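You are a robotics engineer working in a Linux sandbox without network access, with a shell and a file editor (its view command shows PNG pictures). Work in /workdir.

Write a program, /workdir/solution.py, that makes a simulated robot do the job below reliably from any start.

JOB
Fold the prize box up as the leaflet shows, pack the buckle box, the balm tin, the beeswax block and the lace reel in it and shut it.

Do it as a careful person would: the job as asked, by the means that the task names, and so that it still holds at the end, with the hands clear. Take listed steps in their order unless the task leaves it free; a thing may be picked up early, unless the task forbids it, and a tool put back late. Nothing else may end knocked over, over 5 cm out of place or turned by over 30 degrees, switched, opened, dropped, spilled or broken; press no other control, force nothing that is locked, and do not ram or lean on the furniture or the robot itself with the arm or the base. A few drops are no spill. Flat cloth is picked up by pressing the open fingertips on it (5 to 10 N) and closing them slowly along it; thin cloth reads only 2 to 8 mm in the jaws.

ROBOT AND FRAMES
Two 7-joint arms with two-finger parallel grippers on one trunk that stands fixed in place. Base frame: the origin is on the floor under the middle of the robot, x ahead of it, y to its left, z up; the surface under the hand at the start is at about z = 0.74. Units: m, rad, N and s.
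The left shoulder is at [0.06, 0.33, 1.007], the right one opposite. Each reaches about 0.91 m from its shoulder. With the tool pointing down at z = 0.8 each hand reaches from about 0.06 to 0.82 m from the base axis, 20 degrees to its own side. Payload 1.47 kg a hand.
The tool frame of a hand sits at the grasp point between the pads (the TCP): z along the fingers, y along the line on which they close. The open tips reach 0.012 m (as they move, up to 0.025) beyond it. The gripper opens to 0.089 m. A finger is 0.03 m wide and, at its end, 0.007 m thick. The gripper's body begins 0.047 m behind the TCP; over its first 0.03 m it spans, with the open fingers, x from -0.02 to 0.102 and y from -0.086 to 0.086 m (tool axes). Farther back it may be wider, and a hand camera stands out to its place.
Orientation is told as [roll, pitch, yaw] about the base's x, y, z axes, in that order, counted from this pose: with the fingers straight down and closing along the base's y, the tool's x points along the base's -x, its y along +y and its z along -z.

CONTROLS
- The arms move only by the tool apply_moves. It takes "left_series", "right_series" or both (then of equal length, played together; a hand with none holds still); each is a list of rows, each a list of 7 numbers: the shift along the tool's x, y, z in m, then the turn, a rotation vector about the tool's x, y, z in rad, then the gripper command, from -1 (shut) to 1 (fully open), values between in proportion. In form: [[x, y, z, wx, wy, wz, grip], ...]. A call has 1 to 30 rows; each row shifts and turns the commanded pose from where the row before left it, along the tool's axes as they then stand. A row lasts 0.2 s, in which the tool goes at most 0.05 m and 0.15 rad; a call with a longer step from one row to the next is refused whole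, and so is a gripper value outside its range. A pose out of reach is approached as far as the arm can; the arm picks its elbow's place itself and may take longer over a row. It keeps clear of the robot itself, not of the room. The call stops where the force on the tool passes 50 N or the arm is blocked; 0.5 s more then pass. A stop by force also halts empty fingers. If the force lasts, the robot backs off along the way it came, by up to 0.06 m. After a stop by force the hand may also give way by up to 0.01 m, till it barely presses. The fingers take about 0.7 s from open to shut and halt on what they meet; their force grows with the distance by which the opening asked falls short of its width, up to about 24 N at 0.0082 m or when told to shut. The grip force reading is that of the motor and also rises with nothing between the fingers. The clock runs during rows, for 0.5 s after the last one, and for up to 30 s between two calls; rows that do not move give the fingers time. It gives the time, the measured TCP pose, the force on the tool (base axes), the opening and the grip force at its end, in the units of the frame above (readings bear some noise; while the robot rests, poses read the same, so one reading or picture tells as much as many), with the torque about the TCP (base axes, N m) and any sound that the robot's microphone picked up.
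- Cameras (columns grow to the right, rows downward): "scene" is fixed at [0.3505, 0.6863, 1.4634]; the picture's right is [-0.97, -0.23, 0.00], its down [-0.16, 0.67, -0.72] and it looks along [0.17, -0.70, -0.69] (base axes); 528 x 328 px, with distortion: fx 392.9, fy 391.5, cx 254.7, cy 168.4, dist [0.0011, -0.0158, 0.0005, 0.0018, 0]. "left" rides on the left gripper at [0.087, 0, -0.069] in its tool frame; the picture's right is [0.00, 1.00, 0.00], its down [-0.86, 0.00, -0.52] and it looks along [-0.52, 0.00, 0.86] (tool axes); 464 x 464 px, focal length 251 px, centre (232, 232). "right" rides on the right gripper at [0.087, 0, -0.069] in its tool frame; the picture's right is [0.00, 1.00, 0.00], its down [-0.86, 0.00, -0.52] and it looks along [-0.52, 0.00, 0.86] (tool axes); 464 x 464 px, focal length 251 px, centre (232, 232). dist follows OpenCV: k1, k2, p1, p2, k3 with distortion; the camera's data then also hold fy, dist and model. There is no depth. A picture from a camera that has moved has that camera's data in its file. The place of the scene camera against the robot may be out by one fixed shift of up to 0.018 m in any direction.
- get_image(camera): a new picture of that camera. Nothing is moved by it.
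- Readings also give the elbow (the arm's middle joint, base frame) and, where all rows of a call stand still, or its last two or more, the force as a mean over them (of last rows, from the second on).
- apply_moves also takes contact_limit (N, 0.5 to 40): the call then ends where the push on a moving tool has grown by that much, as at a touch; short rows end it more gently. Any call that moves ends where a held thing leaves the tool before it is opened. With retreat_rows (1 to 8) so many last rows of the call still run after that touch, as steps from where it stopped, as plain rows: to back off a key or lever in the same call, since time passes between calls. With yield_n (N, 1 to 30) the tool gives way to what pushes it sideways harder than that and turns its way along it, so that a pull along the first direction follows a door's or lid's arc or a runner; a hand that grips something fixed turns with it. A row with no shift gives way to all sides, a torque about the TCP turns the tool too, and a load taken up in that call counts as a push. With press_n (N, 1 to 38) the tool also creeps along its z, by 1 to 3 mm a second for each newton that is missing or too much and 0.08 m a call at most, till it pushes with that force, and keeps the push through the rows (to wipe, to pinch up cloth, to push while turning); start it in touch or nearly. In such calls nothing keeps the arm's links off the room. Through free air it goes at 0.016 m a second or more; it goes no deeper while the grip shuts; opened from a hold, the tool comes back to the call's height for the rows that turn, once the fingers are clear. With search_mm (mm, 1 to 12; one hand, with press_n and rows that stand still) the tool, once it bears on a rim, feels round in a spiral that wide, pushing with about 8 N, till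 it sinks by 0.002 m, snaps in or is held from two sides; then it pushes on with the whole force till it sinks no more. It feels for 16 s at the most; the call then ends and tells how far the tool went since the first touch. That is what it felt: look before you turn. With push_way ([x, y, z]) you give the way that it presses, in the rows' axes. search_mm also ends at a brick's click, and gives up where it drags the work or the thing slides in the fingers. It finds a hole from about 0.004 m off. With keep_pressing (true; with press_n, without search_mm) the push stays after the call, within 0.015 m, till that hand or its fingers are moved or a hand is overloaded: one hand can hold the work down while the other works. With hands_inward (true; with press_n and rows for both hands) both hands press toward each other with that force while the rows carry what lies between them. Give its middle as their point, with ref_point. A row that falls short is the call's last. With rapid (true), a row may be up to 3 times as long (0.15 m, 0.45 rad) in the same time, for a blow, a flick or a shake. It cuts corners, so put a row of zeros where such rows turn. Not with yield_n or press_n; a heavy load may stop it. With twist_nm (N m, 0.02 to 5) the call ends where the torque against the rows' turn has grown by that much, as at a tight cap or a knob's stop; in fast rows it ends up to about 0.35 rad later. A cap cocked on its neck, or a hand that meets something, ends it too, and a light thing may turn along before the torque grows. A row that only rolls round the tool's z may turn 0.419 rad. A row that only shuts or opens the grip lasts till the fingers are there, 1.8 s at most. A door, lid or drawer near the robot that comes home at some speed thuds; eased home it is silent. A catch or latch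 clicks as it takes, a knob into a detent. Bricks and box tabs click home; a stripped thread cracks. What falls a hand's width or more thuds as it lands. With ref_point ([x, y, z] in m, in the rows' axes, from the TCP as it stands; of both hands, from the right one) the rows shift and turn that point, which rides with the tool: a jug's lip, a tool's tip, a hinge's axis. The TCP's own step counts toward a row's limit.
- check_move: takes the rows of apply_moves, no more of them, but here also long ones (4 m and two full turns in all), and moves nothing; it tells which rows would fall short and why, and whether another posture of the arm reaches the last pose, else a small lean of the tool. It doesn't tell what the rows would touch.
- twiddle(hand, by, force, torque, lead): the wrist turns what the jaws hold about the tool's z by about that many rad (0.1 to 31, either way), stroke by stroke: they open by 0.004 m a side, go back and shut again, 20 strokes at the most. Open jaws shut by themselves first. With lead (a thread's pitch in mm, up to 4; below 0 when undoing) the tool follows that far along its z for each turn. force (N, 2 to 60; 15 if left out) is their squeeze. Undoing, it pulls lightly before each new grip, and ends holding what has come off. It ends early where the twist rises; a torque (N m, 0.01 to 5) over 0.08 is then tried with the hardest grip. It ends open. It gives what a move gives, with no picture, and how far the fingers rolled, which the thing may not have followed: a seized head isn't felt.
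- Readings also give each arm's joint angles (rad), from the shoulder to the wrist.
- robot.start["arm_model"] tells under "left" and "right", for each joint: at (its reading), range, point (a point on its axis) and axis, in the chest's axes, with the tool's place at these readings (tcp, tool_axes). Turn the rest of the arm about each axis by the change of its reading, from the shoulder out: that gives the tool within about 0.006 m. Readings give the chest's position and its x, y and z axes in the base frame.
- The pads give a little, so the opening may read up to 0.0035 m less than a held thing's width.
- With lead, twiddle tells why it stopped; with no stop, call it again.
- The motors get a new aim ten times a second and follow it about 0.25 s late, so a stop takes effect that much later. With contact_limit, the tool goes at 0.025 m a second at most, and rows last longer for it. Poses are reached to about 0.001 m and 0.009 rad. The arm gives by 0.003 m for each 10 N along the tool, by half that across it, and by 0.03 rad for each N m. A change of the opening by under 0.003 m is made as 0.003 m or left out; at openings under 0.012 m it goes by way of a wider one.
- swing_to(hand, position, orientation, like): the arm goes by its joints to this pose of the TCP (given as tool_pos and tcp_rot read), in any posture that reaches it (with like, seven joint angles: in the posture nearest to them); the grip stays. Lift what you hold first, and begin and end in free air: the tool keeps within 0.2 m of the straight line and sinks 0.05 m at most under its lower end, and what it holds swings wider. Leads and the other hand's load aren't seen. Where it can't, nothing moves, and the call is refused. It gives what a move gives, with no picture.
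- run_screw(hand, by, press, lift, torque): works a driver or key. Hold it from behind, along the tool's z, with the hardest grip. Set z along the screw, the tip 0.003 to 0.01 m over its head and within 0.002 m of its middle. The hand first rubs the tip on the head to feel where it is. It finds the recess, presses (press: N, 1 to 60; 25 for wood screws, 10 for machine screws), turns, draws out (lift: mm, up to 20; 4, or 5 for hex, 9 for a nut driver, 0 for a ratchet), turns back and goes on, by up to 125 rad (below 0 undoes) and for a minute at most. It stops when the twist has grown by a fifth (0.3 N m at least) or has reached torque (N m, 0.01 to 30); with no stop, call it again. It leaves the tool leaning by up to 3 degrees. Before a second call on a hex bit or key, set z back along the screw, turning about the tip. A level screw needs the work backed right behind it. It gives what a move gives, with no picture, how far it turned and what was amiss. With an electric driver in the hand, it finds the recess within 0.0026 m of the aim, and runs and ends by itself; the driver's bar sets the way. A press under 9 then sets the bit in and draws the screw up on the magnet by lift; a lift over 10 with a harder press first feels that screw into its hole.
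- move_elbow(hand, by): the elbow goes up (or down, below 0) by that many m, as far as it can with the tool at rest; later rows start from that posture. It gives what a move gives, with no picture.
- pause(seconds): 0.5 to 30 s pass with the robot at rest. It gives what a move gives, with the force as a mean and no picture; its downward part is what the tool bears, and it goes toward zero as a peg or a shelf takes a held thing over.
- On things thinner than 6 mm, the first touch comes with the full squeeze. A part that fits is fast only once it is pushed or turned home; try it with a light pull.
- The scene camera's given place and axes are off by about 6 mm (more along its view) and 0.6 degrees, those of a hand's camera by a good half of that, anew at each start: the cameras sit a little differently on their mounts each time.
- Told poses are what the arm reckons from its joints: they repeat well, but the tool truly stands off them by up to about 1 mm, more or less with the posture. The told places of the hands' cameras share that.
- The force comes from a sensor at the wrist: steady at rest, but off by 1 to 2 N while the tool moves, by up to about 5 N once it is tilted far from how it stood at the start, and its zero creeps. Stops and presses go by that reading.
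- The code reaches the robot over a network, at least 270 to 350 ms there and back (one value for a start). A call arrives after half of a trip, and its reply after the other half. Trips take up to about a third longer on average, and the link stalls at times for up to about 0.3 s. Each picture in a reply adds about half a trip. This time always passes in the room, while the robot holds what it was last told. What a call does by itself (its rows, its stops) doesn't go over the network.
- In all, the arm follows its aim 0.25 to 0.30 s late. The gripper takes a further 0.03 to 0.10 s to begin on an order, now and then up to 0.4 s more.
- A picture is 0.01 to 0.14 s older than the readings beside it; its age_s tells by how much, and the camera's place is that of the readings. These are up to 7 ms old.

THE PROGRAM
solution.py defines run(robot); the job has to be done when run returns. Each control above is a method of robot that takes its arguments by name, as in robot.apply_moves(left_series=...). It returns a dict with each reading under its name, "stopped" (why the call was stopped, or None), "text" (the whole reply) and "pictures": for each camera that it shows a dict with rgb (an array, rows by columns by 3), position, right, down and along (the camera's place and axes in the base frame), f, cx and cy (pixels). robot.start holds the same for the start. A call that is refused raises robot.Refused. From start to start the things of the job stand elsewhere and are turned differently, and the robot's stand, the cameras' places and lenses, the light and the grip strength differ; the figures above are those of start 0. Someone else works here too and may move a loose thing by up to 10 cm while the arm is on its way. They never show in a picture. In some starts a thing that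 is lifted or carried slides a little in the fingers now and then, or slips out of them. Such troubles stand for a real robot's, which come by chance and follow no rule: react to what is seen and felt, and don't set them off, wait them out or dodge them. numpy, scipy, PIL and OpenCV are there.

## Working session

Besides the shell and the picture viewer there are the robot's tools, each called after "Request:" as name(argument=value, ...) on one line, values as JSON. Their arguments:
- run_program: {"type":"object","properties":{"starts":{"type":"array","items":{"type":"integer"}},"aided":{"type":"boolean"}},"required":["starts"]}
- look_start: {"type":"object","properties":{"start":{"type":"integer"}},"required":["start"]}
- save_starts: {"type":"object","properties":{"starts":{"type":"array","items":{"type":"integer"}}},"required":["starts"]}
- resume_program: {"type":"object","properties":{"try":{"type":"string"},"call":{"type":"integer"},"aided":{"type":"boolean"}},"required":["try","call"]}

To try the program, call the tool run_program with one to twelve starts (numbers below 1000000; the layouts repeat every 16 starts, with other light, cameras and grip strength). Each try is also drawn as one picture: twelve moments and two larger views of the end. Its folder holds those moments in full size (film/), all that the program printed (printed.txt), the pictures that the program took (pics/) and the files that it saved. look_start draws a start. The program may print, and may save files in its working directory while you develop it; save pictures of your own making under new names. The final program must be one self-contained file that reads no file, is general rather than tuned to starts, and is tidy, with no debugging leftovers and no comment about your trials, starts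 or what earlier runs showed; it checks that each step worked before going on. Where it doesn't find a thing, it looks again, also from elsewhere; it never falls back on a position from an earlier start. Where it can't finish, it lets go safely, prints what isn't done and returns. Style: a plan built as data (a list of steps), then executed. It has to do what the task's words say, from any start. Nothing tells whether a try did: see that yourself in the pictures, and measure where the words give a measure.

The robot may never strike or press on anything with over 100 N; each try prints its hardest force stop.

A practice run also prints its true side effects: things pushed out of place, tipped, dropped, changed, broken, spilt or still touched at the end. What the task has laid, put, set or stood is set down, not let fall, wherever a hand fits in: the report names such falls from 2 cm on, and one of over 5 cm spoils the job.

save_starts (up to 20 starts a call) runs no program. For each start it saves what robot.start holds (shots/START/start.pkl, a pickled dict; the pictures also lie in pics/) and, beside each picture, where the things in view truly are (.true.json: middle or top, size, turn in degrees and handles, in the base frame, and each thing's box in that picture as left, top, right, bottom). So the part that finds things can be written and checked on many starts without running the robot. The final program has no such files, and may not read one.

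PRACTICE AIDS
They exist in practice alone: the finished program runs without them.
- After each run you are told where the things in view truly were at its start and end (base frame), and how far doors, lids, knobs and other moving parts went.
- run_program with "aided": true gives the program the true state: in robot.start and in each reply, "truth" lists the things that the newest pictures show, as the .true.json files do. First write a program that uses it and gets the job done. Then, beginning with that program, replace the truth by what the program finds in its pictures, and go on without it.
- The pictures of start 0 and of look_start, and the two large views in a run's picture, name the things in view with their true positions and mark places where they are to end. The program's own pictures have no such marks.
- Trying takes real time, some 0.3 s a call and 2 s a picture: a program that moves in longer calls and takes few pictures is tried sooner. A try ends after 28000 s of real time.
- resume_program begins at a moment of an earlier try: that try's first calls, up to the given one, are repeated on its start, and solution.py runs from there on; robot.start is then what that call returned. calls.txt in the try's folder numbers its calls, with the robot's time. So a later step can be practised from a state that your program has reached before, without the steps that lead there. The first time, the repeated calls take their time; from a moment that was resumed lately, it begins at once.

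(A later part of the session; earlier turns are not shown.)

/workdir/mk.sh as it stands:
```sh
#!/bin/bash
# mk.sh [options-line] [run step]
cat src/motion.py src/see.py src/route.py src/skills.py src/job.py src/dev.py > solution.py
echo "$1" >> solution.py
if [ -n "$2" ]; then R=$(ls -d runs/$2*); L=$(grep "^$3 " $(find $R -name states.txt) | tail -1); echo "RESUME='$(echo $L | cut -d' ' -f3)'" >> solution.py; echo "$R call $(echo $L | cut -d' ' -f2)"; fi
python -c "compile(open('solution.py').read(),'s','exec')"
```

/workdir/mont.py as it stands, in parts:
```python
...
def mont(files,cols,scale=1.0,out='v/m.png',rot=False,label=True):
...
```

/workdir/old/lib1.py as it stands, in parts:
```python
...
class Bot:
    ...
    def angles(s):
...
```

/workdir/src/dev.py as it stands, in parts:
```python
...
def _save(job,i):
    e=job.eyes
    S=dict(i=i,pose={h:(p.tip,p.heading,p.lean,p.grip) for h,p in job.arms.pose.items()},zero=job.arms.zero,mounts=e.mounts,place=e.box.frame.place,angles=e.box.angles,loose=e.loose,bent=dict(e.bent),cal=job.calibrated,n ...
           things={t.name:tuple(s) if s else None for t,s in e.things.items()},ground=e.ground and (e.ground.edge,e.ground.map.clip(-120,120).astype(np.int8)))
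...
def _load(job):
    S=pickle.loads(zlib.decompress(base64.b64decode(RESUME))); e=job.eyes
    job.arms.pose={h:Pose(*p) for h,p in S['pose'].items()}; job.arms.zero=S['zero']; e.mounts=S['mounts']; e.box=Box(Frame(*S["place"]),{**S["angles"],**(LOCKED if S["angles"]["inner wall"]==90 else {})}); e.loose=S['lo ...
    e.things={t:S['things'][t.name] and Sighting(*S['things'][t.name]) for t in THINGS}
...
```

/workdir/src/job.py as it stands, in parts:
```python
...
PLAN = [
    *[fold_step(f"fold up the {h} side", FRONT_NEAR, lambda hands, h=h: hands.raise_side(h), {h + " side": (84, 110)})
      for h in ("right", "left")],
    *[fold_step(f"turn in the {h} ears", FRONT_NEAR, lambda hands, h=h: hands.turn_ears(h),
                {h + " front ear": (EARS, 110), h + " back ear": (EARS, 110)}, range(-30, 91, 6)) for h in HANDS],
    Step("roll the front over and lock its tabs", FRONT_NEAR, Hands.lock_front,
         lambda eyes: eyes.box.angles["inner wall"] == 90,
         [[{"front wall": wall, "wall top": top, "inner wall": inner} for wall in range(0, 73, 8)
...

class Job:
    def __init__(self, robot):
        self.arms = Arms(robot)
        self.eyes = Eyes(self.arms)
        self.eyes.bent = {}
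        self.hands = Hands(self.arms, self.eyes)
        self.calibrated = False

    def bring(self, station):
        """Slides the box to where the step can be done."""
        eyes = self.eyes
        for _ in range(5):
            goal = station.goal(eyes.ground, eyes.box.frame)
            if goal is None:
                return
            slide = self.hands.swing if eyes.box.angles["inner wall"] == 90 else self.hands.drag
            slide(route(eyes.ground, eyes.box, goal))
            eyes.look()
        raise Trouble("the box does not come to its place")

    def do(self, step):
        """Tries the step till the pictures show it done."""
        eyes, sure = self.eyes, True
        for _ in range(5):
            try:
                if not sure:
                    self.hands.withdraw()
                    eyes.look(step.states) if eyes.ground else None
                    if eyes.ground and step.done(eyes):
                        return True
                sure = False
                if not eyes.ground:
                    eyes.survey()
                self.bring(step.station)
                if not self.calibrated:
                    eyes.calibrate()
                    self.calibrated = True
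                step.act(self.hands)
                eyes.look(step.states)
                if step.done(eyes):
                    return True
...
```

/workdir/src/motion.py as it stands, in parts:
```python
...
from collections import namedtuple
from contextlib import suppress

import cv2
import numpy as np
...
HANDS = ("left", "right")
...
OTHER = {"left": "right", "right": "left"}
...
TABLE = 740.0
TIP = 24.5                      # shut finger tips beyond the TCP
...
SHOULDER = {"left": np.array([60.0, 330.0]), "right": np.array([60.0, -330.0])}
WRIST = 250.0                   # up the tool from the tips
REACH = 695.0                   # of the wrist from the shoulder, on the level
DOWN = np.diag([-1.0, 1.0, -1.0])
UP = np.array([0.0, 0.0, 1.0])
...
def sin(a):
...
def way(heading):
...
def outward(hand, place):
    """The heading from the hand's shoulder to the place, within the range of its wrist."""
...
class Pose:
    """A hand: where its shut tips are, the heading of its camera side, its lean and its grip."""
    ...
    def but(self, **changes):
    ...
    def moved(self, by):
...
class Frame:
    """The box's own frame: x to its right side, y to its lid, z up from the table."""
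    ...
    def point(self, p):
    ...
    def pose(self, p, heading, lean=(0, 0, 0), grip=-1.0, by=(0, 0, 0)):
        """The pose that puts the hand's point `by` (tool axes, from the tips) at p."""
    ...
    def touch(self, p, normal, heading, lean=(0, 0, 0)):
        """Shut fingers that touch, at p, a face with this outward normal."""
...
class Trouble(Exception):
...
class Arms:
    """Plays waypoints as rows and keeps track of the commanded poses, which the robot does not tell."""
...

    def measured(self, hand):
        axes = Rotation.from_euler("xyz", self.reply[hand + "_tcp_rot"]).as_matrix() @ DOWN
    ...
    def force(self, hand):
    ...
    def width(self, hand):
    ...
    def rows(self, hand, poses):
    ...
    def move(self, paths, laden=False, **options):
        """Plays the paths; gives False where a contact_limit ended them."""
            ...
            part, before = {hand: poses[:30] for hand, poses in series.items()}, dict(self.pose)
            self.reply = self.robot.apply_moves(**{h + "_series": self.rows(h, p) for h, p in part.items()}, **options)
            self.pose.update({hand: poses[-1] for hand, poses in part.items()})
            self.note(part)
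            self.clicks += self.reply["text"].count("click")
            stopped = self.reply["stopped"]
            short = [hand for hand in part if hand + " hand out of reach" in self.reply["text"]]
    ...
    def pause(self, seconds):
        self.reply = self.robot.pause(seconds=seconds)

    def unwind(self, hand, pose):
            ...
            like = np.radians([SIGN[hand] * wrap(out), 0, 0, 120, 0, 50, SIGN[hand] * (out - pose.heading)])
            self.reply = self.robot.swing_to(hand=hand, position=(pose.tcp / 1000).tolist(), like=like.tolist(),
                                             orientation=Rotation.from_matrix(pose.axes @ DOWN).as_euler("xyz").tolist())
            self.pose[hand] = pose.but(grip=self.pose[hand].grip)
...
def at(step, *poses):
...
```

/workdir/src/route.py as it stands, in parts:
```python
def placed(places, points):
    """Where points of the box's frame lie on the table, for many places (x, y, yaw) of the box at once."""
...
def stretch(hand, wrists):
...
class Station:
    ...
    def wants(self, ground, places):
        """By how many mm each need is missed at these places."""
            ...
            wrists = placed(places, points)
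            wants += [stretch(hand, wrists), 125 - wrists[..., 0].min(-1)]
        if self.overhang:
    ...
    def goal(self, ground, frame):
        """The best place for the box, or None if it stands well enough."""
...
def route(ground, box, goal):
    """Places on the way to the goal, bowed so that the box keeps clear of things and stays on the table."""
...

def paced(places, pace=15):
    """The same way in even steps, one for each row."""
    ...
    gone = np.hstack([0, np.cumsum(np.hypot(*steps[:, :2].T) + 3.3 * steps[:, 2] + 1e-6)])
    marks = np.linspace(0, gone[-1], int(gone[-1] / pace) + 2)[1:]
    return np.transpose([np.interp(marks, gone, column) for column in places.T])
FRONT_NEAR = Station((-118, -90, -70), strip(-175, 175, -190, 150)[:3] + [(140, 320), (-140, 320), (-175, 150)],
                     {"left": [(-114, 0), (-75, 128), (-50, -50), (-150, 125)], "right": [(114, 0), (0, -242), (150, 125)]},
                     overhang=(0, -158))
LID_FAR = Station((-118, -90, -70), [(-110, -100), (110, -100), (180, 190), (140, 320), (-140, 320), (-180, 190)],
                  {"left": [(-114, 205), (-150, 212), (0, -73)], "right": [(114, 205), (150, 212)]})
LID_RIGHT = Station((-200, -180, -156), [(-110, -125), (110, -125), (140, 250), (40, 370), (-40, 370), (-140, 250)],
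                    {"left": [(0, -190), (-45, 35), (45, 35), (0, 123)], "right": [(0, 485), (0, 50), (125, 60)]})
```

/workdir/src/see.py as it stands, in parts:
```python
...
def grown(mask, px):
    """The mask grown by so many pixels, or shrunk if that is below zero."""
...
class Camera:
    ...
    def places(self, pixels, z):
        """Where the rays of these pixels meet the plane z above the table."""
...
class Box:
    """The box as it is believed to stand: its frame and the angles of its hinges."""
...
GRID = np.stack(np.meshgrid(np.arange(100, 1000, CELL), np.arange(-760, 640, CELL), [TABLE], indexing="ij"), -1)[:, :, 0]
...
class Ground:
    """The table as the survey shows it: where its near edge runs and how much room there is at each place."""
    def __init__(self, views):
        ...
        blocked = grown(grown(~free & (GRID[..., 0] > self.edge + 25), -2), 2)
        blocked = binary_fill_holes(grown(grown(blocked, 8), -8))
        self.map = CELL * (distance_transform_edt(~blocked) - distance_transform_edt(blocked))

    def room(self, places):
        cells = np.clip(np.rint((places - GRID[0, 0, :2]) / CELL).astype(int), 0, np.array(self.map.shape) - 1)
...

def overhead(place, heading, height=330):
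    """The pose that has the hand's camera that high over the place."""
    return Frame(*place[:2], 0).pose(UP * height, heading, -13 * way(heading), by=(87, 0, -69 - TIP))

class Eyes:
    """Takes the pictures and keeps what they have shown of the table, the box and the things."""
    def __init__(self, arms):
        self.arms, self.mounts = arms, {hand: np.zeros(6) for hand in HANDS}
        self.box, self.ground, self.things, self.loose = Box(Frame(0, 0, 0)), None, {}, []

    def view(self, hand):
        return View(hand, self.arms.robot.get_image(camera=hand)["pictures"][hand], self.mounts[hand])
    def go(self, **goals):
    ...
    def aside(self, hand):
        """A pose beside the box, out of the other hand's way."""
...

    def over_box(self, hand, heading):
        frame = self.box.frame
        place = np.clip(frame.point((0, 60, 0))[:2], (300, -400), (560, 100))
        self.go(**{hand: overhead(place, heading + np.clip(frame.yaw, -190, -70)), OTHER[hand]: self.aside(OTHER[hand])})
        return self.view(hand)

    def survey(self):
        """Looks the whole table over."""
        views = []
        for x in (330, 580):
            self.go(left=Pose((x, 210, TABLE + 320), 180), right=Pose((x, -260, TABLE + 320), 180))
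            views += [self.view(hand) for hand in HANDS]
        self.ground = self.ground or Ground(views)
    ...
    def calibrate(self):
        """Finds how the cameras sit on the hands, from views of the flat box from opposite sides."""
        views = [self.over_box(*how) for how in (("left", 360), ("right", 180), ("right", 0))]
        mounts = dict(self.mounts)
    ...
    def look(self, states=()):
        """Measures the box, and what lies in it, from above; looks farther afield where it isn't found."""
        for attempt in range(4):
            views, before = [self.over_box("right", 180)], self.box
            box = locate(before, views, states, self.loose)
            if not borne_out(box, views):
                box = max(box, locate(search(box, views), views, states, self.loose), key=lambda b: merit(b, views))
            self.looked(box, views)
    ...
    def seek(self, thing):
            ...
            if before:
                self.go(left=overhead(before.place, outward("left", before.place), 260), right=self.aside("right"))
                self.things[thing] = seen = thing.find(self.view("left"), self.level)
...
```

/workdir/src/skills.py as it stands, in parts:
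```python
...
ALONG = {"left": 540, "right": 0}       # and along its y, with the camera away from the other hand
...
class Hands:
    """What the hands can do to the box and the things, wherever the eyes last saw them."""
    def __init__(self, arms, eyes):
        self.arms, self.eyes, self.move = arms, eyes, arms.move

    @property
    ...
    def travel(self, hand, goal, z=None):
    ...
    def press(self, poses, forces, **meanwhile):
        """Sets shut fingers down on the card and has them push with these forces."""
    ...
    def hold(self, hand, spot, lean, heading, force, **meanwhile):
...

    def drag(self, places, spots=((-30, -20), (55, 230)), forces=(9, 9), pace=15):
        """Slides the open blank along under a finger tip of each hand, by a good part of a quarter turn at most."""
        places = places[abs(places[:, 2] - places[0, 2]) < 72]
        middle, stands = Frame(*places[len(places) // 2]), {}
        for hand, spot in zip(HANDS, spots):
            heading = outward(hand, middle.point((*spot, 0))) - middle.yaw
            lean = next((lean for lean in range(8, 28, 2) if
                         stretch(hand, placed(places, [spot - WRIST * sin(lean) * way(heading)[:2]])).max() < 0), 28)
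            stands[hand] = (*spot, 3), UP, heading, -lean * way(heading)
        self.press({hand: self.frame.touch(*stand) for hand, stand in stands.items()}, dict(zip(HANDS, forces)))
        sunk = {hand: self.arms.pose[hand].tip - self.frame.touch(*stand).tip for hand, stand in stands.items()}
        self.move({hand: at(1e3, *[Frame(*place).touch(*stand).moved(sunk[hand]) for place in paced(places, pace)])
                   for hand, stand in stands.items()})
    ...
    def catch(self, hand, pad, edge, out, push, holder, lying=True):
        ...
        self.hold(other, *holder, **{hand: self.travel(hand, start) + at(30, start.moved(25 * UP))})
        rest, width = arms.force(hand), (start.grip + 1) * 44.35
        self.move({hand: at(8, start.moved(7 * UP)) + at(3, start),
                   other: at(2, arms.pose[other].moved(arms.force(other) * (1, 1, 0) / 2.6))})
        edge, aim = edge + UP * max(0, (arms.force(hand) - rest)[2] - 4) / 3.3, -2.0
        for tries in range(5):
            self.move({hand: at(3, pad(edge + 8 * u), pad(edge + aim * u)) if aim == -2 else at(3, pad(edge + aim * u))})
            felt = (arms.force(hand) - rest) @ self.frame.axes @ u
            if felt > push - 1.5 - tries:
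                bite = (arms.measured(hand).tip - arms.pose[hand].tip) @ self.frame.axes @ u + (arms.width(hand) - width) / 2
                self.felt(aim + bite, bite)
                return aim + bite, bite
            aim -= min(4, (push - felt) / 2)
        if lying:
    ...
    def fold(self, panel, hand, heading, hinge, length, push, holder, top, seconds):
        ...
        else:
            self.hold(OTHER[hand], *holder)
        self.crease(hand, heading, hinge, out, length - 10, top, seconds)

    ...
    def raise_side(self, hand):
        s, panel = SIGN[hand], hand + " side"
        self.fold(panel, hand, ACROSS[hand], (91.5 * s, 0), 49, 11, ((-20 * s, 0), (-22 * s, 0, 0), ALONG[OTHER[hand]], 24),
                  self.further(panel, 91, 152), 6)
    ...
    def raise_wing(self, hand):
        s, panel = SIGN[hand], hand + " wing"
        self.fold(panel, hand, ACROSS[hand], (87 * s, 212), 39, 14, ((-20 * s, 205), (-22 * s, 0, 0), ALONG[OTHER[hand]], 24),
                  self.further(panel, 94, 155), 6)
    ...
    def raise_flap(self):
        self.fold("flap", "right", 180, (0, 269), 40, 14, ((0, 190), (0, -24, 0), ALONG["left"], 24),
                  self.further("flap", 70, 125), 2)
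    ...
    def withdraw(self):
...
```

```bash
cd /workdir && cp -r src old/src_052 && python - <<'E'
import re
def sub(f,a,b,n=1):
    s=open(f).read(); assert s.count(a)>=1,(f,a); assert n==0 or s.count(a)==n,(f,a,s.count(a)); open(f,'w').write(s.replace(a,b))
m='src/motion.py'
sub(m,'''            self.reply = self.robot.apply_moves(**{h + "_series": self.rows(h, p) for h, p in part.items()}, **options)
''','''            self.ask("apply_moves", **{h + "_series": self.rows(h, p) for h, p in part.items()}, **options)
''')
sub(m,'''            self.clicks += self.reply["text"].count("click")
''','')
sub(m,'''        self.reply = self.robot.pause(seconds=seconds)''','''        self.ask("pause", seconds=seconds)''')
sub(m,'''            self.reply = self.robot.swing_to(hand=hand, position=(pose.tcp / 1000).tolist(), like=like.tolist(),
                                             orientation=Rotation.from_matrix(pose.axes @ DOWN).as_euler("xyz").tolist())''',
'''            self.ask("swing_to", hand=hand, position=(pose.tcp / 1000).tolist(), like=like.tolist(),
                     orientation=Rotation.from_matrix(pose.axes @ DOWN).as_euler("xyz").tolist())''')
sub(m,'''    def measured(self, hand):''','''    def ask(self, control, **arguments):
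        self.reply = getattr(self.robot, control)(**arguments)
        self.clicks += self.reply["text"].count("click")

    def measured(self, hand):''')
sub(m,'''REACH = 695.0                   # of the wrist from the shoulder, on the level
''','''NEAREST, REACH = 185.0, 695.0   # of the wrist from the shoulder, on the level
''')

s='src/see.py'
sub(s,'''        self.box, self.ground, self.things, self.loose = Box(Frame(0, 0, 0)), None, {}, []
''','''        self.box, self.ground, self.things, self.loose = Box(Frame(0, 0, 0)), None, {}, []
        self.shifts = cycle((0, 90, -70))
''')
sub(m,'from contextlib import suppress\n','from contextlib import suppress\nfrom itertools import cycle\n')
sub(s,'''    def over_box(self, hand, heading):
        frame = self.box.frame
        place = np.clip(frame.point((0, 60, 0))[:2], (300, -400), (560, 100))
        self.go(**{hand: overhead(place, heading + np.clip(frame.yaw, -190, -70)), OTHER[hand]: self.aside(OTHER[hand])})
        return self.view(hand)

    def survey(self):
        """Looks the whole table over."""
        views = []
        for x in (330, 580):
            self.go(left=Pose((x, 210, TABLE + 320), 180), right=Pose((x, -260, TABLE + 320), 180))
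''','''    def over_box(self, hand, heading, spot=(0, 60), lean=13):
        frame = self.box.frame
        place = np.clip(frame.point((*spot, 0))[:2], (300, -400), (620, 100))
        self.go(**{hand: overhead(place, heading + np.clip(frame.yaw, -190, -70), lean=lean),
                   OTHER[hand]: self.aside(OTHER[hand])})
        return self.view(hand)

    def survey(self):
        """Looks the whole table over, each time from other places."""
        views, shift = [], next(self.shifts)
        for x, lean in ((330, 0), (580, -12)):
            self.go(**{hand: Pose((x, y + shift, TABLE + 320), 180, (lean, 0, 0)) for hand, y in zip(HANDS, (210, -260))})
''')
sub(s,'''def overhead(place, heading, height=330):
    """The pose that has the hand's camera that high over the place."""
    return Frame(*place[:2], 0).pose(UP * height, heading, -13 * way(heading), by=(87, 0, -69 - TIP))''',
'''def overhead(place, heading, height=330, lean=13):
    """The pose that has the hand's camera that high over the place."""
    return Frame(*place[:2], 0).pose(UP * height, heading, -lean * way(heading), by=(87, 0, -69 - TIP))''')
sub(s,'''(("left", 360), ("right", 180), ("right", 0))]''','''(("left", 360), ("right", 0), ("right", 180))]''')
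sub(s,'''            views, before = [self.over_box("right", 180)], self.box
            box''','''            views, before = [self.over_box("right", 180)], self.box
            if states:
                views.append(self.over_box("right", 180, (-110, 110), 0))
            box''')
sub(s,'''overhead(before.place, outward("left", before.place), 260)''','''overhead(before.place, outward("left", before.place), 260)''')

r='src/route.py'
sub(r,'''            wants += [stretch(hand, wrists), 125 - wrists[..., 0].min(-1)]''',
'''            wants += [stretch(hand, wrists), NEAREST - np.linalg.norm(wrists - SHOULDER[hand], axis=-1).min(-1),
                      135 - wrists[..., 0].min(-1)]''')
sub(r,'def paced(places, pace=15):','def paced(places):'); sub(r,'int(gone[-1] / pace)','int(gone[-1] / 15)')
sub(r,'(0, -242)','(0, -218)')
sub(r,'''{"left": [(0, -190), (-45, 35), (45, 35), (0, 123)], "right": [(0, 485), (0, 50), (125, 60)]})''',
'''{"left": [(0, -190), (-45, 35), (45, 35)], "right": [(0, 470), (0, -73), (120, 60), (-110, 300)]})''')
E
cat > t7.py <<'E'
exec(open('off.py').read())
import zlib,base64
def ground(run):
    S=pickle.loads(zlib.decompress(base64.b64decode(open(glob.glob(f'runs/{run}*/states.txt')[0]).readlines()[1].split()[2])))
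    g=Ground.__new__(Ground); g.edge,g.map=S['ground'][0],S['ground'][1].astype(float); return g,S
ims=[]
for run in sys.argv[1:]:
    g,S=ground(run); f=Frame(900,0,0); im=cv2.cvtColor((np.clip(g.map,-1,1)*60+150).astype(np.uint8),cv2.COLOR_GRAY2BGR); im[:int((g.edge-100)/4)]//=2
    im=cv2.resize(im,None,fx=2,fy=2)
    print(run,g.edge)
    for st,col in ((FRONT_NEAR,(0,0,255)),(LID_FAR,(0,160,0)),(LID_RIGHT,(255,0,0))):
        p=st.goal(g,f); print('  ',p,st.wants(g,p)); f=Frame(*p)
        cv2.polylines(im,[((placed(p,st.area[:-len(st.area)//6])-GRID[0,0,:2])/2)[:,::-1].astype(np.int32)],True,col)
        f=Frame(p[0]+300,p[1],0)
    ims.append(np.ascontiguousarray(im[::-1,::-1]))
mont(ims,2,1)
E
python t7.py 052_start22 049_start17 052_start25 052_start19
```

```text
052_start22 216.0
   [ 352. -216. -110.] [ -11.   -12.8  -32.   -15.7 -363.6 -187.1 -330.1  -22.7  -12.1  -12.5]
   [ 328. -280.  -90.] [ -16.   -15.5  -80.    -9.6 -455.4 -120.  -204.7 -292.3 -398. ]
   [ 376. -200. -180.] [ -20.   -48.5  -80.   -24.5 -279.2 -196.  -230.8  -23.1 -121. ]
049_start17 312.0
   [ 448. -128.  -90.] [ -20.   -39.5  -80.   -52.4 -333.5 -263.  -179.4  -79.   -95.   -22. ]
   [454. -96. -90.] [ -21.   -45.5  -80.   -19.6 -348.4 -246.   -83.2 -425.9 -524. ]
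   [ 520.  -80. -180.] [ -24.   -96.5  -80.   -21.9 -324.9 -340.  -122.8 -204.5 -265. ]
052_start25 364.0
   [502. -96. -90.] [ -21.   -41.5  -80.   -25.6 -356.  -317.  -121.8 -138.9 -149.   -20. ]
   [ 490. -136.  -78.] [ -12.   -12.1  -32.   -12.7 -415.1 -283.6  -20.2 -481.1 -579.2]
   [ 568.  -24. -180.] [ -25.   -92.5  -80.   -18.9 -348.8 -388.   -61.2 -274.4 -313. ]
052_start19 320.0
   [ 460. -152.  -90.] [ -20.   -43.5  -80.   -28.3 -358.5 -275.  -169.3  -69.6 -107.   -18. ]
   [ 454. -192.  -78.] [ -20.   -20.1  -32.   -15.9 -441.6 -247.6  -61.5 -437.1 -543.2]
   [ 502. -104. -180.] [ -20.   -70.5  -80.   -18.9 -319.9 -322.  -138.1 -177.3 -247. ]
```

View /workdir/v/m.png

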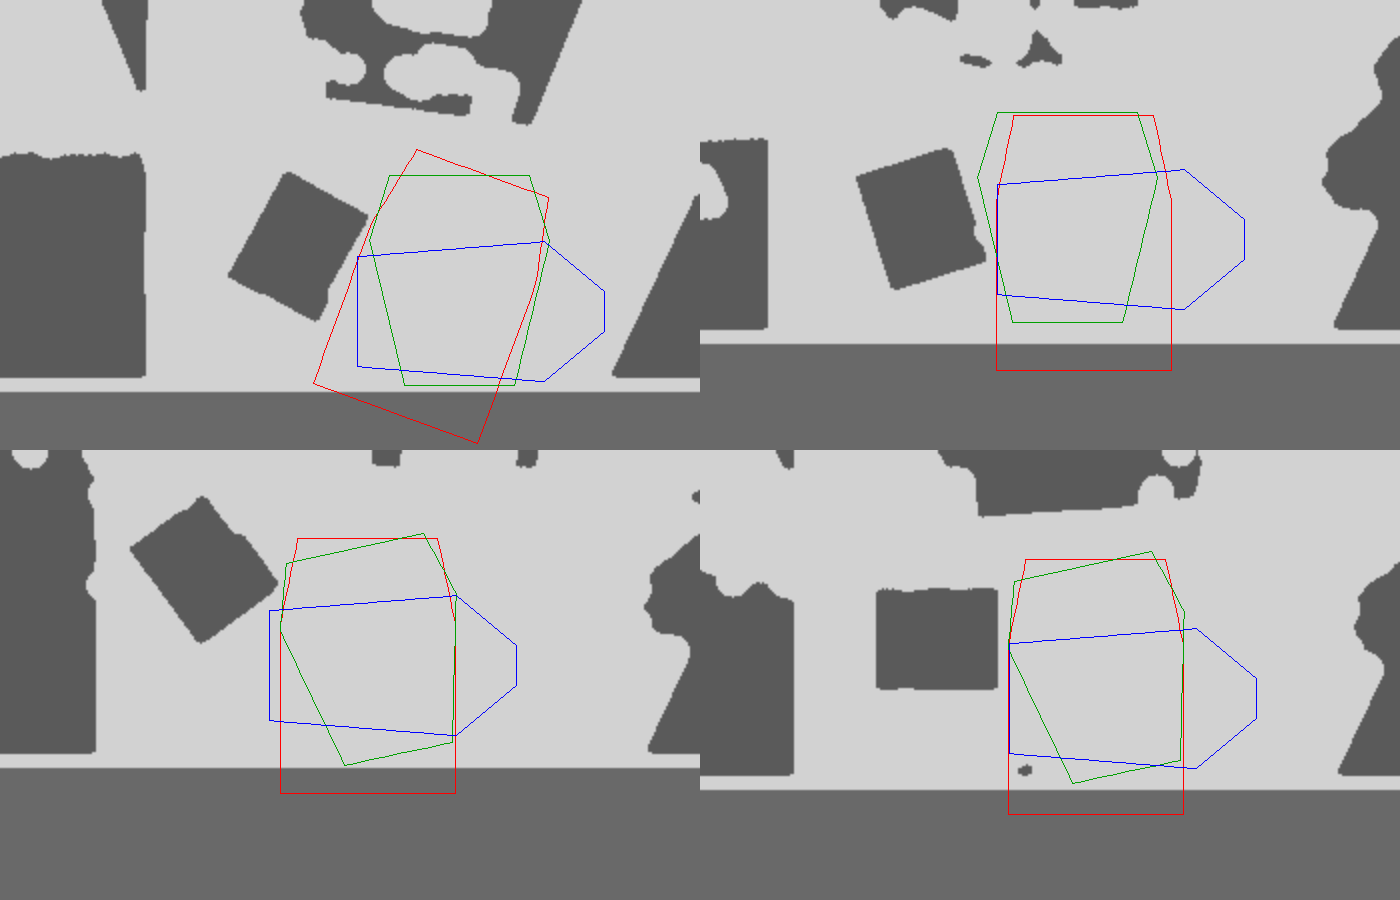

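```bash
cd /workdir && cat > sub.py <<'E'
def sub(f,a,b,n=1):
    f='src/'+f+'.py'; s=open(f).read(); assert s.count(a)>=1,(f,a); assert n==0 or s.count(a)==n,(f,a,s.count(a)); open(f,'w').write(s.replace(a,b))
E
python - <<'E'
from sub import sub
sub('see','''        blocked = binary_fill_holes(grown(grown(blocked, 8), -8))
''','''        blocked = binary_fill_holes(grown(grown(blocked, 8), -8))
        _, labels, stats, _ = cv2.connectedComponentsWithStats(blocked.astype(np.uint8))
        blocked &= stats[labels, cv2.CC_STAT_AREA] > 100        # smaller spots are knots in the wood
''')
sub('skills','''        self.arms, self.eyes, self.move = arms, eyes, arms.move
''','''        self.arms, self.eyes, self.move, self.bent = arms, eyes, arms.move, {}
''')
sub('skills','self.eyes.bent','self.bent',0)
sub('job','        self.eyes.bent = {}\n','')
sub('dev','bent=dict(e.bent)','bent=dict(job.hands.bent),clicks=job.arms.clicks'); sub('dev',"e.bent=S['bent'];","job.hands.bent=S['bent']; job.arms.clicks=S.get('clicks',0);")
sub('skills','''    def drag(self, places, spots=((-30, -20), (55, 230)), forces=(9, 9), pace=15):
        """Slides the open blank along under a finger tip of each hand, by a good part of a quarter turn at most."""
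        places = places[abs(places[:, 2] - places[0, 2]) < 72]
        middle, stands = Frame(*places[len(places) // 2]), {}
        for hand, spot in zip(HANDS, spots):
            heading = outward(hand, middle.point((*spot, 0))) - middle.yaw
            lean = next((lean for lean in range(8, 28, 2) if
                         stretch(hand, placed(places, [spot - WRIST * sin(lean) * way(heading)[:2]])).max() < 0), 28)
            stands[hand] = (*spot, 3), UP, heading, -lean * way(heading)
        self.press({hand: self.frame.touch(*stand) for hand, stand in stands.items()}, dict(zip(HANDS, forces)))
''','''    def drag(self, places):
        """Slides the open blank along under a finger tip of each hand, as far apart as they can reach."""
        places = places[abs(places[:, 2] - places[0, 2]) < 72]
        middle, flat = Frame(*places[len(places) // 2]), max(self.eyes.box.angles.values()) < 20
        spots, stands = {"left": [(-80, -66)] * flat + [(-30, -20), (-30, 30)], "right": [(76, 258), (60, 210), (50, 160)]}, {}
        for hand in HANDS:
            for spot, lean in product(spots[hand], range(8, 26, 2)):
                heading = outward(hand, middle.point((*spot, 0))) - middle.yaw
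                stands[hand] = (*spot, 3), UP, heading, -lean * way(heading)
                if stretch(hand, placed(places, [spot - WRIST * sin(lean) * way(heading)[:2]])).max() < 0:
                    break
        self.press({hand: self.frame.touch(*stand) for hand, stand in stands.items()}, {"left": 6, "right": 16})
''')
sub('motion','import cycle','import cycle, product')
sub('skills','paced(places, pace)','paced(places)')
sub('skills','''        rest, width = arms.force(hand), (start.grip + 1) * 44.35
        self.move({hand: at(8, start.moved(7 * UP)) + at(3, start),
                   other: at(2, arms.pose[other].moved(arms.force(other) * (1, 1, 0) / 2.6))})
        edge, aim = edge + UP * max(0, (arms.force(hand) - rest)[2] - 4) / 3.3, -2.0
        for tries in range(5):
            self.move({hand: at(3, pad(edge + 8 * u), pad(edge + aim * u)) if aim == -2 else at(3, pad(edge + aim * u))})
            felt = (arms.force(hand) - rest) @ self.frame.axes @ u
''','''        rest, width = arms.force(hand), (start.grip + 1) * 44.35
        held, outwards = arms.pose[other].moved(arms.force(other) * (1, 1, 0) / 2.6), self.frame.axes @ u
        self.move({hand: at(8, start.moved(7 * UP)) + at(3, start), other: at(2, held)})
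        edge, aim, felt = edge + UP * max(0, (arms.force(hand) - rest)[2] - 4) / 3.3, -2.0, 0.0
        for tries in range(6):
            self.move({hand: at(3, *[pad(edge + 8 * u)] * (tries == 0), pad(edge + aim * u)),
                       other: at(2, held.moved(brace * max(felt, 0) * outwards))})
            felt = (arms.force(hand) - rest) @ outwards
''')
sub('skills','''                bite = (arms.measured(hand).tip - arms.pose[hand].tip) @ self.frame.axes @ u + (arms.width(hand) - width) / 2''',
'''                bite = (arms.measured(hand).tip - arms.pose[hand].tip) @ outwards + (arms.width(hand) - width) / 2''')
sub('skills','aim -= min(4, (push - felt) / 2)','aim -= min(5, 0.6 * (push - felt))')
sub('skills','brace * max','0.25 * max')
sub('skills','''            self.hold(OTHER[hand], *holder)
        self.crease''','''            beside = pad(hinge + (length + 8) * way(out)).but(grip=-1)
            self.hold(OTHER[hand], *holder, **{hand: self.travel(hand, beside)})
        self.crease''')
sub('skills','49, 11, ((-20 * s, 0), (-22 * s, 0, 0), ALONG[OTHER[hand]], 24)','49, 17, ((-20 * s, 0), (-22 * s, 0, 0), ALONG[OTHER[hand]], 34)')
sub('skills','39, 14, ((-20 * s, 205), (-22 * s, 0, 0), ALONG[OTHER[hand]], 24)','39, 17, ((-20 * s, 205), (-22 * s, 0, 0), ALONG[OTHER[hand]], 34)')
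sub('skills','40, 14, ((0, 190), (0, -24, 0), ALONG["left"], 24)','40, 17, ((0, 190), (0, -24, 0), ALONG["left"], 34)')
sub('job','''lambda eyes: eyes.box.angles["inner wall"] == 90,''','''lambda eyes: eyes.box.angles["inner wall"] == 90 and eyes.arms.clicks > 0,''')
s=open('src/job.py').read(); i=s.index('class Job:')
open('src/job.py','w').write(s[:i]+'''class Job:
    def __init__(self, robot):
        self.arms = Arms(robot)
        self.eyes = Eyes(self.arms)
        self.hands = Hands(self.arms, self.eyes)
        self.calibrated = False

    def bring(self, station):
        """Slides the box to where the step can be done."""
        eyes = self.eyes
        for _ in range(8):
            goal = station.goal(eyes.ground, eyes.box.frame)
            if goal is None:
                return
            slide = self.hands.swing if eyes.box.angles["inner wall"] == 90 else self.hands.drag
            slide(route(eyes.ground, eyes.box, goal))
            eyes.look()
        raise Trouble("the box does not come to its place")

    def do(self, step):
        """Tries the step till the pictures show it done."""
        eyes, begun, troubled = self.eyes, False, False
        for _ in range(6):
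            try:
                if not self.calibrated:
                    eyes.survey()
                elif troubled:
                    eyes.look(step.states if begun else ())
                    if begun and step.done(eyes):
                        return True
                self.bring(step.station)
                if not self.calibrated:
                    eyes.calibrate()
                    self.calibrated = True
                begun, troubled = True, False
                step.act(self.hands)
                eyes.look(step.states)
                if step.done(eyes):
                    return True
                print(step.name + ": not done yet")
            except (Trouble, self.arms.robot.Refused) as trouble:
                print(f"{step.name}: {trouble}")
                self.hands.withdraw()
                troubled = True
        return False


def run(robot):
    job = Job(robot)
    for i, step in enumerate(PLAN):
        if not job.do(step):
            print("Not done:", "; ".join(left.name for left in PLAN[i:]))
            break
    job.hands.withdraw()
''')
E
bash mk.sh "UNTIL=4"
```

```text
(no output)
```

```bash
cd /workdir && bash mk.sh ""
```

```text
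(no output)
```

Request:
run_program(starts=[22,25,28], aided=true)

```text
start 22: the program crashed; ended at 457 s after 178 calls; force stops 0; side effects: none; picture: runs/054_start22/film.png
truly, at the start (base frame, m): prize box middle [0.367, -0.328, 0.741], turned -153.0 degrees; buckle box middle [0.571, 0.062, 0.762], turned -118.0 degrees; prize box inside top [0.368, -0.33, 0.743], turned -153.0 degrees; balm tin middle [0.474, 0.115, 0.762], turned -118.0 degrees; beeswax block middle [0.427, 0.027, 0.761], turned -118.0 degrees; lace reel middle [0.524, -0.026, 0.762], turned -118.0 degrees; prize box left side middle [0.47, -0.275, 0.741], turned to 0.0 degrees (shut 90.0, open 0.0); prize box left back ear middle [0.516, -0.365, 0.741], turned to 0.0 degrees (shut 90.0, open 0.0); prize box back wall middle [0.414, -0.418, 0.741], turned to -0.0 degrees (shut 90.0, open 0.0); prize box left lid wing middle [0.553, -0.458, 0.741], turned to 0.0 degrees (shut 90.0, open 0.0); prize box lid middle [0.458, -0.504, 0.741], turned to 0.0 degrees (shut 90.0, open 0.0); prize box left front ear middle [0.423, -0.184, 0.741], turned to -0.0 degrees (shut 90.0, open 0.0); prize box front wall middle [0.321, -0.238, 0.741], turned to -0.0 degrees (shut 90.0, open 0.0); prize box right back ear middle [0.311, -0.471, 0.741], turned to 0.0 degrees (shut 90.0, open 0.0); prize box right side middle [0.264, -0.382, 0.741], turned to 0.0 degrees (shut 90.0, open 0.0); prize box wall top middle [0.308, -0.214, 0.741], turned to -0.0 degrees (shut 90.0, open 0.0)
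truly, at the end (base frame, m): prize box middle [0.366, -0.209, 0.742], turned -114.0 degrees; buckle box middle [0.571, 0.062, 0.762], turned -118.0 degrees; prize box inside top [0.367, -0.21, 0.743], turned -114.0 degrees; balm tin middle [0.474, 0.115, 0.762], turned -118.0 degrees; beeswax block middle [0.427, 0.027, 0.761], turned -118.0 degrees; lace reel middle [0.524, -0.026, 0.762], turned -118.0 degrees; prize box left back ear middle [0.462, -0.18, 0.768], turned to 85.4 degrees (shut 90.0, open 0.0); prize box right back ear middle [0.409, -0.299, 0.766], turned to 84.4 degrees (shut 90.0, open 0.0); prize box back wall middle [0.458, -0.251, 0.742], turned to -0.0 degrees (shut 90.0, open 0.0); small prize board middle [0.503, 0.042, 0.746], turned -118.0 degrees; prize box left side middle [0.404, -0.124, 0.766], turned to 86.1 degrees (shut 90.0, open 0.0); prize box lid middle [0.546, -0.291, 0.742], turned to -0.0 degrees (shut 90.0, open 0.0); prize box right side middle [0.328, -0.293, 0.766], turned to 89.9 degrees (shut 90.0, open 0.0); prize box left lid wing middle [0.592, -0.196, 0.742], turned to 0.1 degrees (shut 90.0, open 0.0); prize box left front ear middle [0.322, -0.119, 0.768], turned to 82.0 degrees (shut 90.0, open 0.0); prize box right lid wing middle [0.505, -0.388, 0.742], turned to 0.1 degrees (shut 90.0, open 0.0)
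truly, parts that move: prize box left side turns from 90 (shut) to 0 (open) degrees: 0 at the start, 0 to 154.7 on the way, 86.1 at the end; prize box left back ear turns from 90 (shut) to 0 (open) degrees: 0 at the start, -58.8 to 148.2 on the way, 85.4 at the end; prize box back wall turns from 90 (shut) to 0 (open) degrees: -0 at the start, -0 to -0 on the way, -0 at the end; prize box left lid wing turns from 90 (shut) to 0 (open) degrees: 0 at the start, 0 to 0.1 on the way, 0.1 at the end; prize box lid turns from 90 (shut) to 0 (open) degrees: 0 at the start, 0 to 0 on the way, -0 at the end; prize box left front ear turns from 90 (shut) to 0 (open) degrees: -0 at the start, -58.9 to 143.4 on the way, 82 at the end; prize box front wall turns from 90 (shut) to 0 (open) degrees: -0 at the start, -0 to 0.1 on the way, 0 at the end; prize box right back ear turns from 90 (shut) to 0 (open) degrees: 0 at the start, -53.3 to 147.1 on the way, 84.4 at the end
   ! turn_ears 288.9 right hand out of reach, approached as far as the arm can: row 5 (row 5: joint 2, 4 at its end (1 is at the shoulder); short by 0.008 m and 0.0 rad)
turn in the right ears: the right hand did not reach its place
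   ! turn_ears 324.7 right hand out of reach, approached as far as the arm can: row 5 (row 5: joint 2, 4, 7 at its end (1 is at the shoulder); short by 0.007 m and 0.0 rad)
turn in the right ears: the right hand did not reach its place
   ! turn_ears 360.4 right hand out of reach, approached as far as the arm can: row 5 (row 5: joint 4, 7 at its end (1 is at the shoulder); short by 0.006 m and 0.035 rad)
turn in the right ears: the right hand did not reach its place
   ! turn_ears 398.3 right hand out of reach, approached as far as the arm can: row 4 (row 4: joint 4, 7 at its end (1 is at the shoulder); short by 0.007 m and 0.035 rad)
turn in the right ears: the right hand did not reach its place
   ! turn_ears 435.3 right hand out of reach, approached as far as the arm can: row 4 (row 4: joint 4, 7 at its end (1 is at the shoulder); short by 0.007 m and 0.017 rad)
turn in the right ears: the right hand did not reach its place
Traceback (most recent call last):
  File "solution.py", line 1446, in run
    try: _run0(_Robot(robot))
         ~~~~~^^^^^^^^^^^^^^^
  File "solution.py", line 1350, in run
    if not job.do(step):
           ~~~~~~^^^^^^
  File "solution.py", line 1442, in _do
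    return _do0(self,step)
  File "solution.py", line 1330, in do
    self.bring(step.station)
    ~~~~~~~~~~^^^^^^^^^^^^^^
  File "solution.py", line 1315, in bring
    slide(route(eyes.ground, eyes.box, goal))
    ~~~~~^^^^^^^^^^^^^^^^^^^^^^^^^^^^^^^^^^^^
  File "solution.py", line 868, in drag
    spots, stands = {"left": [(-80, -66)] * flat + [(-30, -20), (-30, 30)], "right": [(76, 258), (60, 210), (50, 160)]}, {}
                             ~~~~~~~~~~~~~^~~~~~
TypeError: can't multiply sequence by non-int of type 'numpy.bool'

start 25: the program ran to its end; ended at 997 s after 435 calls; force stops 0; side effects: none; picture: runs/054_start25/film.png
truly, at the start (base frame, m): prize box middle [0.541, -0.157, 0.741], turned 159.0 degrees; buckle box middle [0.742, 0.161, 0.762], turned 126.0 degrees; prize box inside top [0.541, -0.159, 0.743], turned 159.0 degrees; balm tin middle [0.831, 0.226, 0.762], turned 126.0 degrees; beeswax block middle [0.772, 0.307, 0.761], turned 126.0 degrees; lace reel middle [0.683, 0.242, 0.762], turned 126.0 degrees; prize box right side middle [0.432, -0.117, 0.741], turned to 0.0 degrees (shut 90.0, open 0.0); prize box right back ear middle [0.397, -0.211, 0.741], turned to 0.0 degrees (shut 90.0, open 0.0); prize box back wall middle [0.505, -0.252, 0.741], turned to -0.0 degrees (shut 90.0, open 0.0); prize box right front ear middle [0.469, -0.021, 0.741], turned to -0.0 degrees (shut 90.0, open 0.0); prize box right lid wing middle [0.372, -0.308, 0.741], turned to 0.0 degrees (shut 90.0, open 0.0); prize box front wall middle [0.577, -0.063, 0.741], turned to -0.0 degrees (shut 90.0, open 0.0); prize box lid middle [0.472, -0.342, 0.741], turned to -0.0 degrees (shut 90.0, open 0.0); prize box wall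 top middle [0.587, -0.037, 0.741], turned to -0.0 degrees (shut 90.0, open 0.0); prize box left side middle [0.65, -0.198, 0.741], turned to 0.0 degrees (shut 90.0, open 0.0); prize box left back ear middle [0.614, -0.293, 0.741], turned to 0.0 degrees (shut 90.0, open 0.0)
truly, at the end (base frame, m): prize box middle [0.498, -0.115, 0.741], turned -180.0 degrees; buckle box middle [0.532, -0.091, 0.753], turned 180.0 degrees; prize box inside top [0.498, -0.117, 0.743], turned -180.0 degrees; balm tin middle [0.569, -0.105, 0.787], turned -140.0 degrees; beeswax block middle [0.772, 0.307, 0.761], turned 126.0 degrees; lace reel middle [0.683, 0.242, 0.762], turned 126.0 degrees; prize box lid flap middle [0.498, -0.34, 0.873], turned to 73.6 degrees (shut 90.0, open 0.0); prize box lid middle [0.498, -0.289, 0.812], turned to -0.3 degrees (shut 90.0, open 0.0); prize box right lid wing middle [0.412, -0.281, 0.829], turned to 94.1 degrees (shut 90.0, open 0.0); prize box left lid wing middle [0.584, -0.281, 0.829], turned to 91.4 degrees (shut 90.0, open 0.0); prize box wall top middle [0.498, -0.041, 0.791], turned to 88.3 degrees (shut 90.0, open 0.0); prize box back wall middle [0.498, -0.211, 0.756], turned to 36.1 degrees (shut 90.0, open 0.0); prize box front wall middle [0.498, -0.038, 0.766], turned to 89.4 degrees (shut 90.0, open 0.0); prize box inner wall middle [0.498, -0.045, 0.767], turned to 90.9 degrees (shut 90.0, open 0.0); prize box right back ear middle [0.434, -0.19, 0.766], turned to 85.8 degrees (shut 90.0, open 0.0); prize box left front ear middle [0.56, -0.041, 0.766], turned to 89.6 degrees (shut 90.0, open 0.0)
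truly, parts that move: prize box right side turns from 90 (shut) to 0 (open) degrees: 0 at the start, 0 to 154.4 on the way, 90.1 at the end; prize box right back ear turns from 90 (shut) to 0 (open) degrees: 0 at the start, -58 to 148.9 on the way, 85.8 at the end; prize box back wall turns from 90 (shut) to 0 (open) degrees: -0 at the start, -0 to 89.1 on the way, 36.1 at the end; prize box right front ear turns from 90 (shut) to 0 (open) degrees: -0 at the start, -58 to 146.6 on the way, 89.6 at the end; prize box right lid wing turns from 90 (shut) to 0 (open) degrees: 0 at the start, 0 to 157.4 on the way, 94.1 at the end; prize box front wall turns from 90 (shut) to 0 (open) degrees: -0 at the start, -0 to 90.7 on the way, 89.4 at the end; prize box lid turns from 90 (shut) to 0 (open) degrees: -0 at the start, -2.8 to -0 on the way, -0.3 at the end; prize box wall top turns from 90 (shut) to 0 (open) degrees: -0 at the start, -0 to 98 on the way, 88.3 at the end
uckle box: stopped in row 6 (left hand): the held thing left the tool; the commanded pose is now the measured one
   ! set_down 834.1 stopped in row 5 (left hand): the held thing left the tool; the commanded pose is now the measured one
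pack the buckle box: stopped in row 5 (left hand): the held thing left the tool; the commanded pose is now the measured one
   ! set_down 891.8 left hand out of reach, approached as far as the arm can: row 17 (row 17: the arm is stretched; short by 0.026 m and 0.087 rad)
pack the balm tin: the left hand did not reach its place
   ! let_go 895.9 left hand out of reach, approached as far as the arm can: row 6 (row 6: the arm is stretched; short by 0.009 m and 0.0 rad)
   ! withdraw 896.9 left hand out of reach, approached as far as the arm can: row 1 (row 1: the arm is stretched; short by 0.012 m and 0.0 rad)
   ! withdraw 899.3 left hand out of reach, approached as far as the arm can: row 1 (row 1: the arm is stretched; short by 0.031 m and 0.0 rad)
   ! go 900.3 left hand out of reach, approached as far as the arm can: row 1 (row 1: the arm is stretched; short by 0.024 m and 0.0 rad)
pack the balm tin: the left hand did not reach its place
   ! withdraw 906.9 left hand out of reach, approached as far as the arm can: row 1 (row 1: the arm is stretched; short by 0.032 m and 0.0 rad)
   ! withdraw 909.4 left hand out of reach, approached as far as the arm can: row 1 (row 1: the arm is stretched; short by 0.027 m and 0.0 rad)
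   ! go 910.4 left hand out of reach, approached as far as the arm can: row 1 (row 1: the arm is stretched; short by 0.012 m and 0.0 rad)
pack the balm tin: the left hand did not reach its place
   ! withdraw 913.2 left hand out of reach, approached as far as the arm can: row 1 (row 1: the arm is stretched; short by 0.034 m and 0.0 rad)
   ! withdraw 915.9 left hand out of reach, approached as far as the arm can: row 1 (row 1: the arm is stretched; short by 0.023 m and 0.0 rad)
   ! go 916.9 left hand out of reach, approached as far as the arm can: row 1 (row 1: the arm is stretched; short by 0.017 m and 0.0 rad)
pack the balm tin: the left hand did not reach its place
   ! withdraw 919.7 left hand out of reach, approached as far as the arm can: row 1 (row 1: the arm is stretched; short by 0.01 m and 0.0 rad)
pack the balm tin: the balm tin is not where it was seen
pack the balm tin: the balm tin is not where it was seen
Not done: pack the balm tin; pack the beeswax block; pack the lace reel; shut the lid

start 28: the program crashed; ended at 383 s after 144 calls; force stops 0; side effects: none; picture: runs/054_start28/film.png
truly, at the start (base frame, m): prize box middle [0.41, -0.2, 0.741], turned -68.0 degrees; buckle box middle [0.571, 0.085, 0.762], turned 95.0 degrees; prize box inside top [0.412, -0.2, 0.743], turned -68.0 degrees; balm tin middle [0.681, 0.094, 0.762], turned 95.0 degrees; beeswax block middle [0.673, 0.194, 0.761], turned 95.0 degrees; lace reel middle [0.563, 0.185, 0.762], turned 95.0 degrees; small prize board middle [0.617, 0.139, 0.746], turned 95.0 degrees; prize box back wall middle [0.504, -0.163, 0.741], turned to -0.0 degrees (shut 90.0, open 0.0); prize box front wall middle [0.316, -0.238, 0.741], turned to -0.0 degrees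 (shut 90.0, open 0.0); prize box right side middle [0.453, -0.309, 0.741], turned to 0.0 degrees (shut 90.0, open 0.0); prize box left side middle [0.368, -0.092, 0.741], turned to 0.0 degrees (shut 90.0, open 0.0); prize box wall top middle [0.29, -0.248, 0.741], turned to -0.0 degrees (shut 90.0, open 0.0); prize box left back ear middle [0.461, -0.056, 0.741], turned to 0.0 degrees (shut 90.0, open 0.0); prize box right back ear middle [0.547, -0.271, 0.741], turned to 0.0 degrees (shut 90.0, open 0.0); prize box left lid wing middle [0.558, -0.028, 0.741], turned to 0.0 degrees (shut 90.0, open 0.0); prize box right front ear middle [0.358, -0.346, 0.741], turned to -0.0 degrees (shut 90.0, open 0.0)
truly, at the end (base frame, m): prize box middle [0.365, -0.173, 0.742], turned -92.0 degrees; buckle box middle [0.571, 0.085, 0.762], turned 95.0 degrees; prize box inside top [0.366, -0.173, 0.743], turned -92.0 degrees; balm tin middle [0.681, 0.094, 0.762], turned 95.0 degrees; beeswax block middle [0.673, 0.194, 0.761], turned 95.0 degrees; lace reel middle [0.563, 0.185, 0.762], turned 95.0 degrees; prize box left back ear middle [0.445, -0.112, 0.765], turned to 79.9 degrees (shut 90.0, open 0.0); prize box right back ear middle [0.44, -0.239, 0.765], turned to 82.2 degrees (shut 90.0, open 0.0); prize box back wall middle [0.466, -0.176, 0.742], turned to -0.0 degrees (shut 90.0, open 0.0); prize box left side middle [0.368, -0.082, 0.766], turned to 91.4 degrees (shut 90.0, open 0.0); prize box lid middle [0.562, -0.179, 0.741], turned to 0.0 degrees (shut 90.0, open 0.0); prize box right side middle [0.362, -0.264, 0.766], turned to 91.6 degrees (shut 90.0, open 0.0); prize box left lid wing middle [0.568, -0.074, 0.742], turned to 0.1 degrees (shut 90.0,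 open 0.0); prize box right lid wing middle [0.562, -0.285, 0.742], turned to 0.0 degrees (shut 90.0, open 0.0); prize box left front ear middle [0.289, -0.109, 0.765], turned to 80.4 degrees (shut 90.0, open 0.0); prize box right front ear middle [0.287, -0.233, 0.765], turned to 84.2 degrees (shut 90.0, open 0.0)
truly, parts that move: prize box back wall turns from 90 (shut) to 0 (open) degrees: -0 at the start, -0 to -0 on the way, -0 at the end; prize box front wall turns from 90 (shut) to 0 (open) degrees: -0 at the start, -0 to -0 on the way, 0 at the end; prize box right side turns from 90 (shut) to 0 (open) degrees: 0 at the start, 0 to 154.3 on the way, 91.6 at the end; prize box left side turns from 90 (shut) to 0 (open) degrees: 0 at the start, 0 to 153.5 on the way, 91.4 at the end; prize box wall top turns from 90 (shut) to 0 (open) degrees: -0 at the start, -0 to -0 on the way, -0 at the end; prize box left back ear turns from 90 (shut) to 0 (open) degrees: 0 at the start, -54.8 to 139.9 on the way, 79.9 at the end; prize box right back ear turns from 90 (shut) to 0 (open) degrees: 0 at the start, -57.7 to 144.1 on the way, 82.2 at the end; prize box left lid wing turns from 90 (shut) to 0 (open) degrees: 0 at the start, 0 to 0.1 on the way, 0.1 at the end
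   ! press 322.9 right hand out of reach, approached as far as the arm can: row 8 (row 8: joint 4, 7 at its end (1 is at the shoulder); short by 0.027 m and 0.0 rad)
roll the front over and lock its tabs: the right hand did not reach its place
   ! press 360.8 right hand out of reach, approached as far as the arm can: row 7 (row 7: joint 4, 7 at its end (1 is at the shoulder); short by 0.009 m and 0.0 rad)
roll the front over and lock its tabs: the right hand did not reach its place
Traceback (most recent call last):
  File "solution.py", line 1446, in run
    try: _run0(_Robot(robot))
         ~~~~~^^^^^^^^^^^^^^^
  File "solution.py", line 1350, in run
    if not job.do(step):
           ~~~~~~^^^^^^
  File "solution.py", line 1442, in _do
    return _do0(self,step)
  File "solution.py", line 1330, in do
    self.bring(step.station)
    ~~~~~~~~~~^^^^^^^^^^^^^^
  File "solution.py", line 1315, in bring
    slide(route(eyes.ground, eyes.box, goal))
    ~~~~~^^^^^^^^^^^^^^^^^^^^^^^^^^^^^^^^^^^^
  File "solution.py", line 868, in drag
    spots, stands = {"left": [(-80, -66)] * flat + [(-30, -20), (-30, 30)], "right": [(76, 258), (60, 210), (50, 160)]}, {}
                             ~~~~~~~~~~~~~^~~~~~
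TypeError: can't multiply sequence by non-int of type 'numpy.bool'
```

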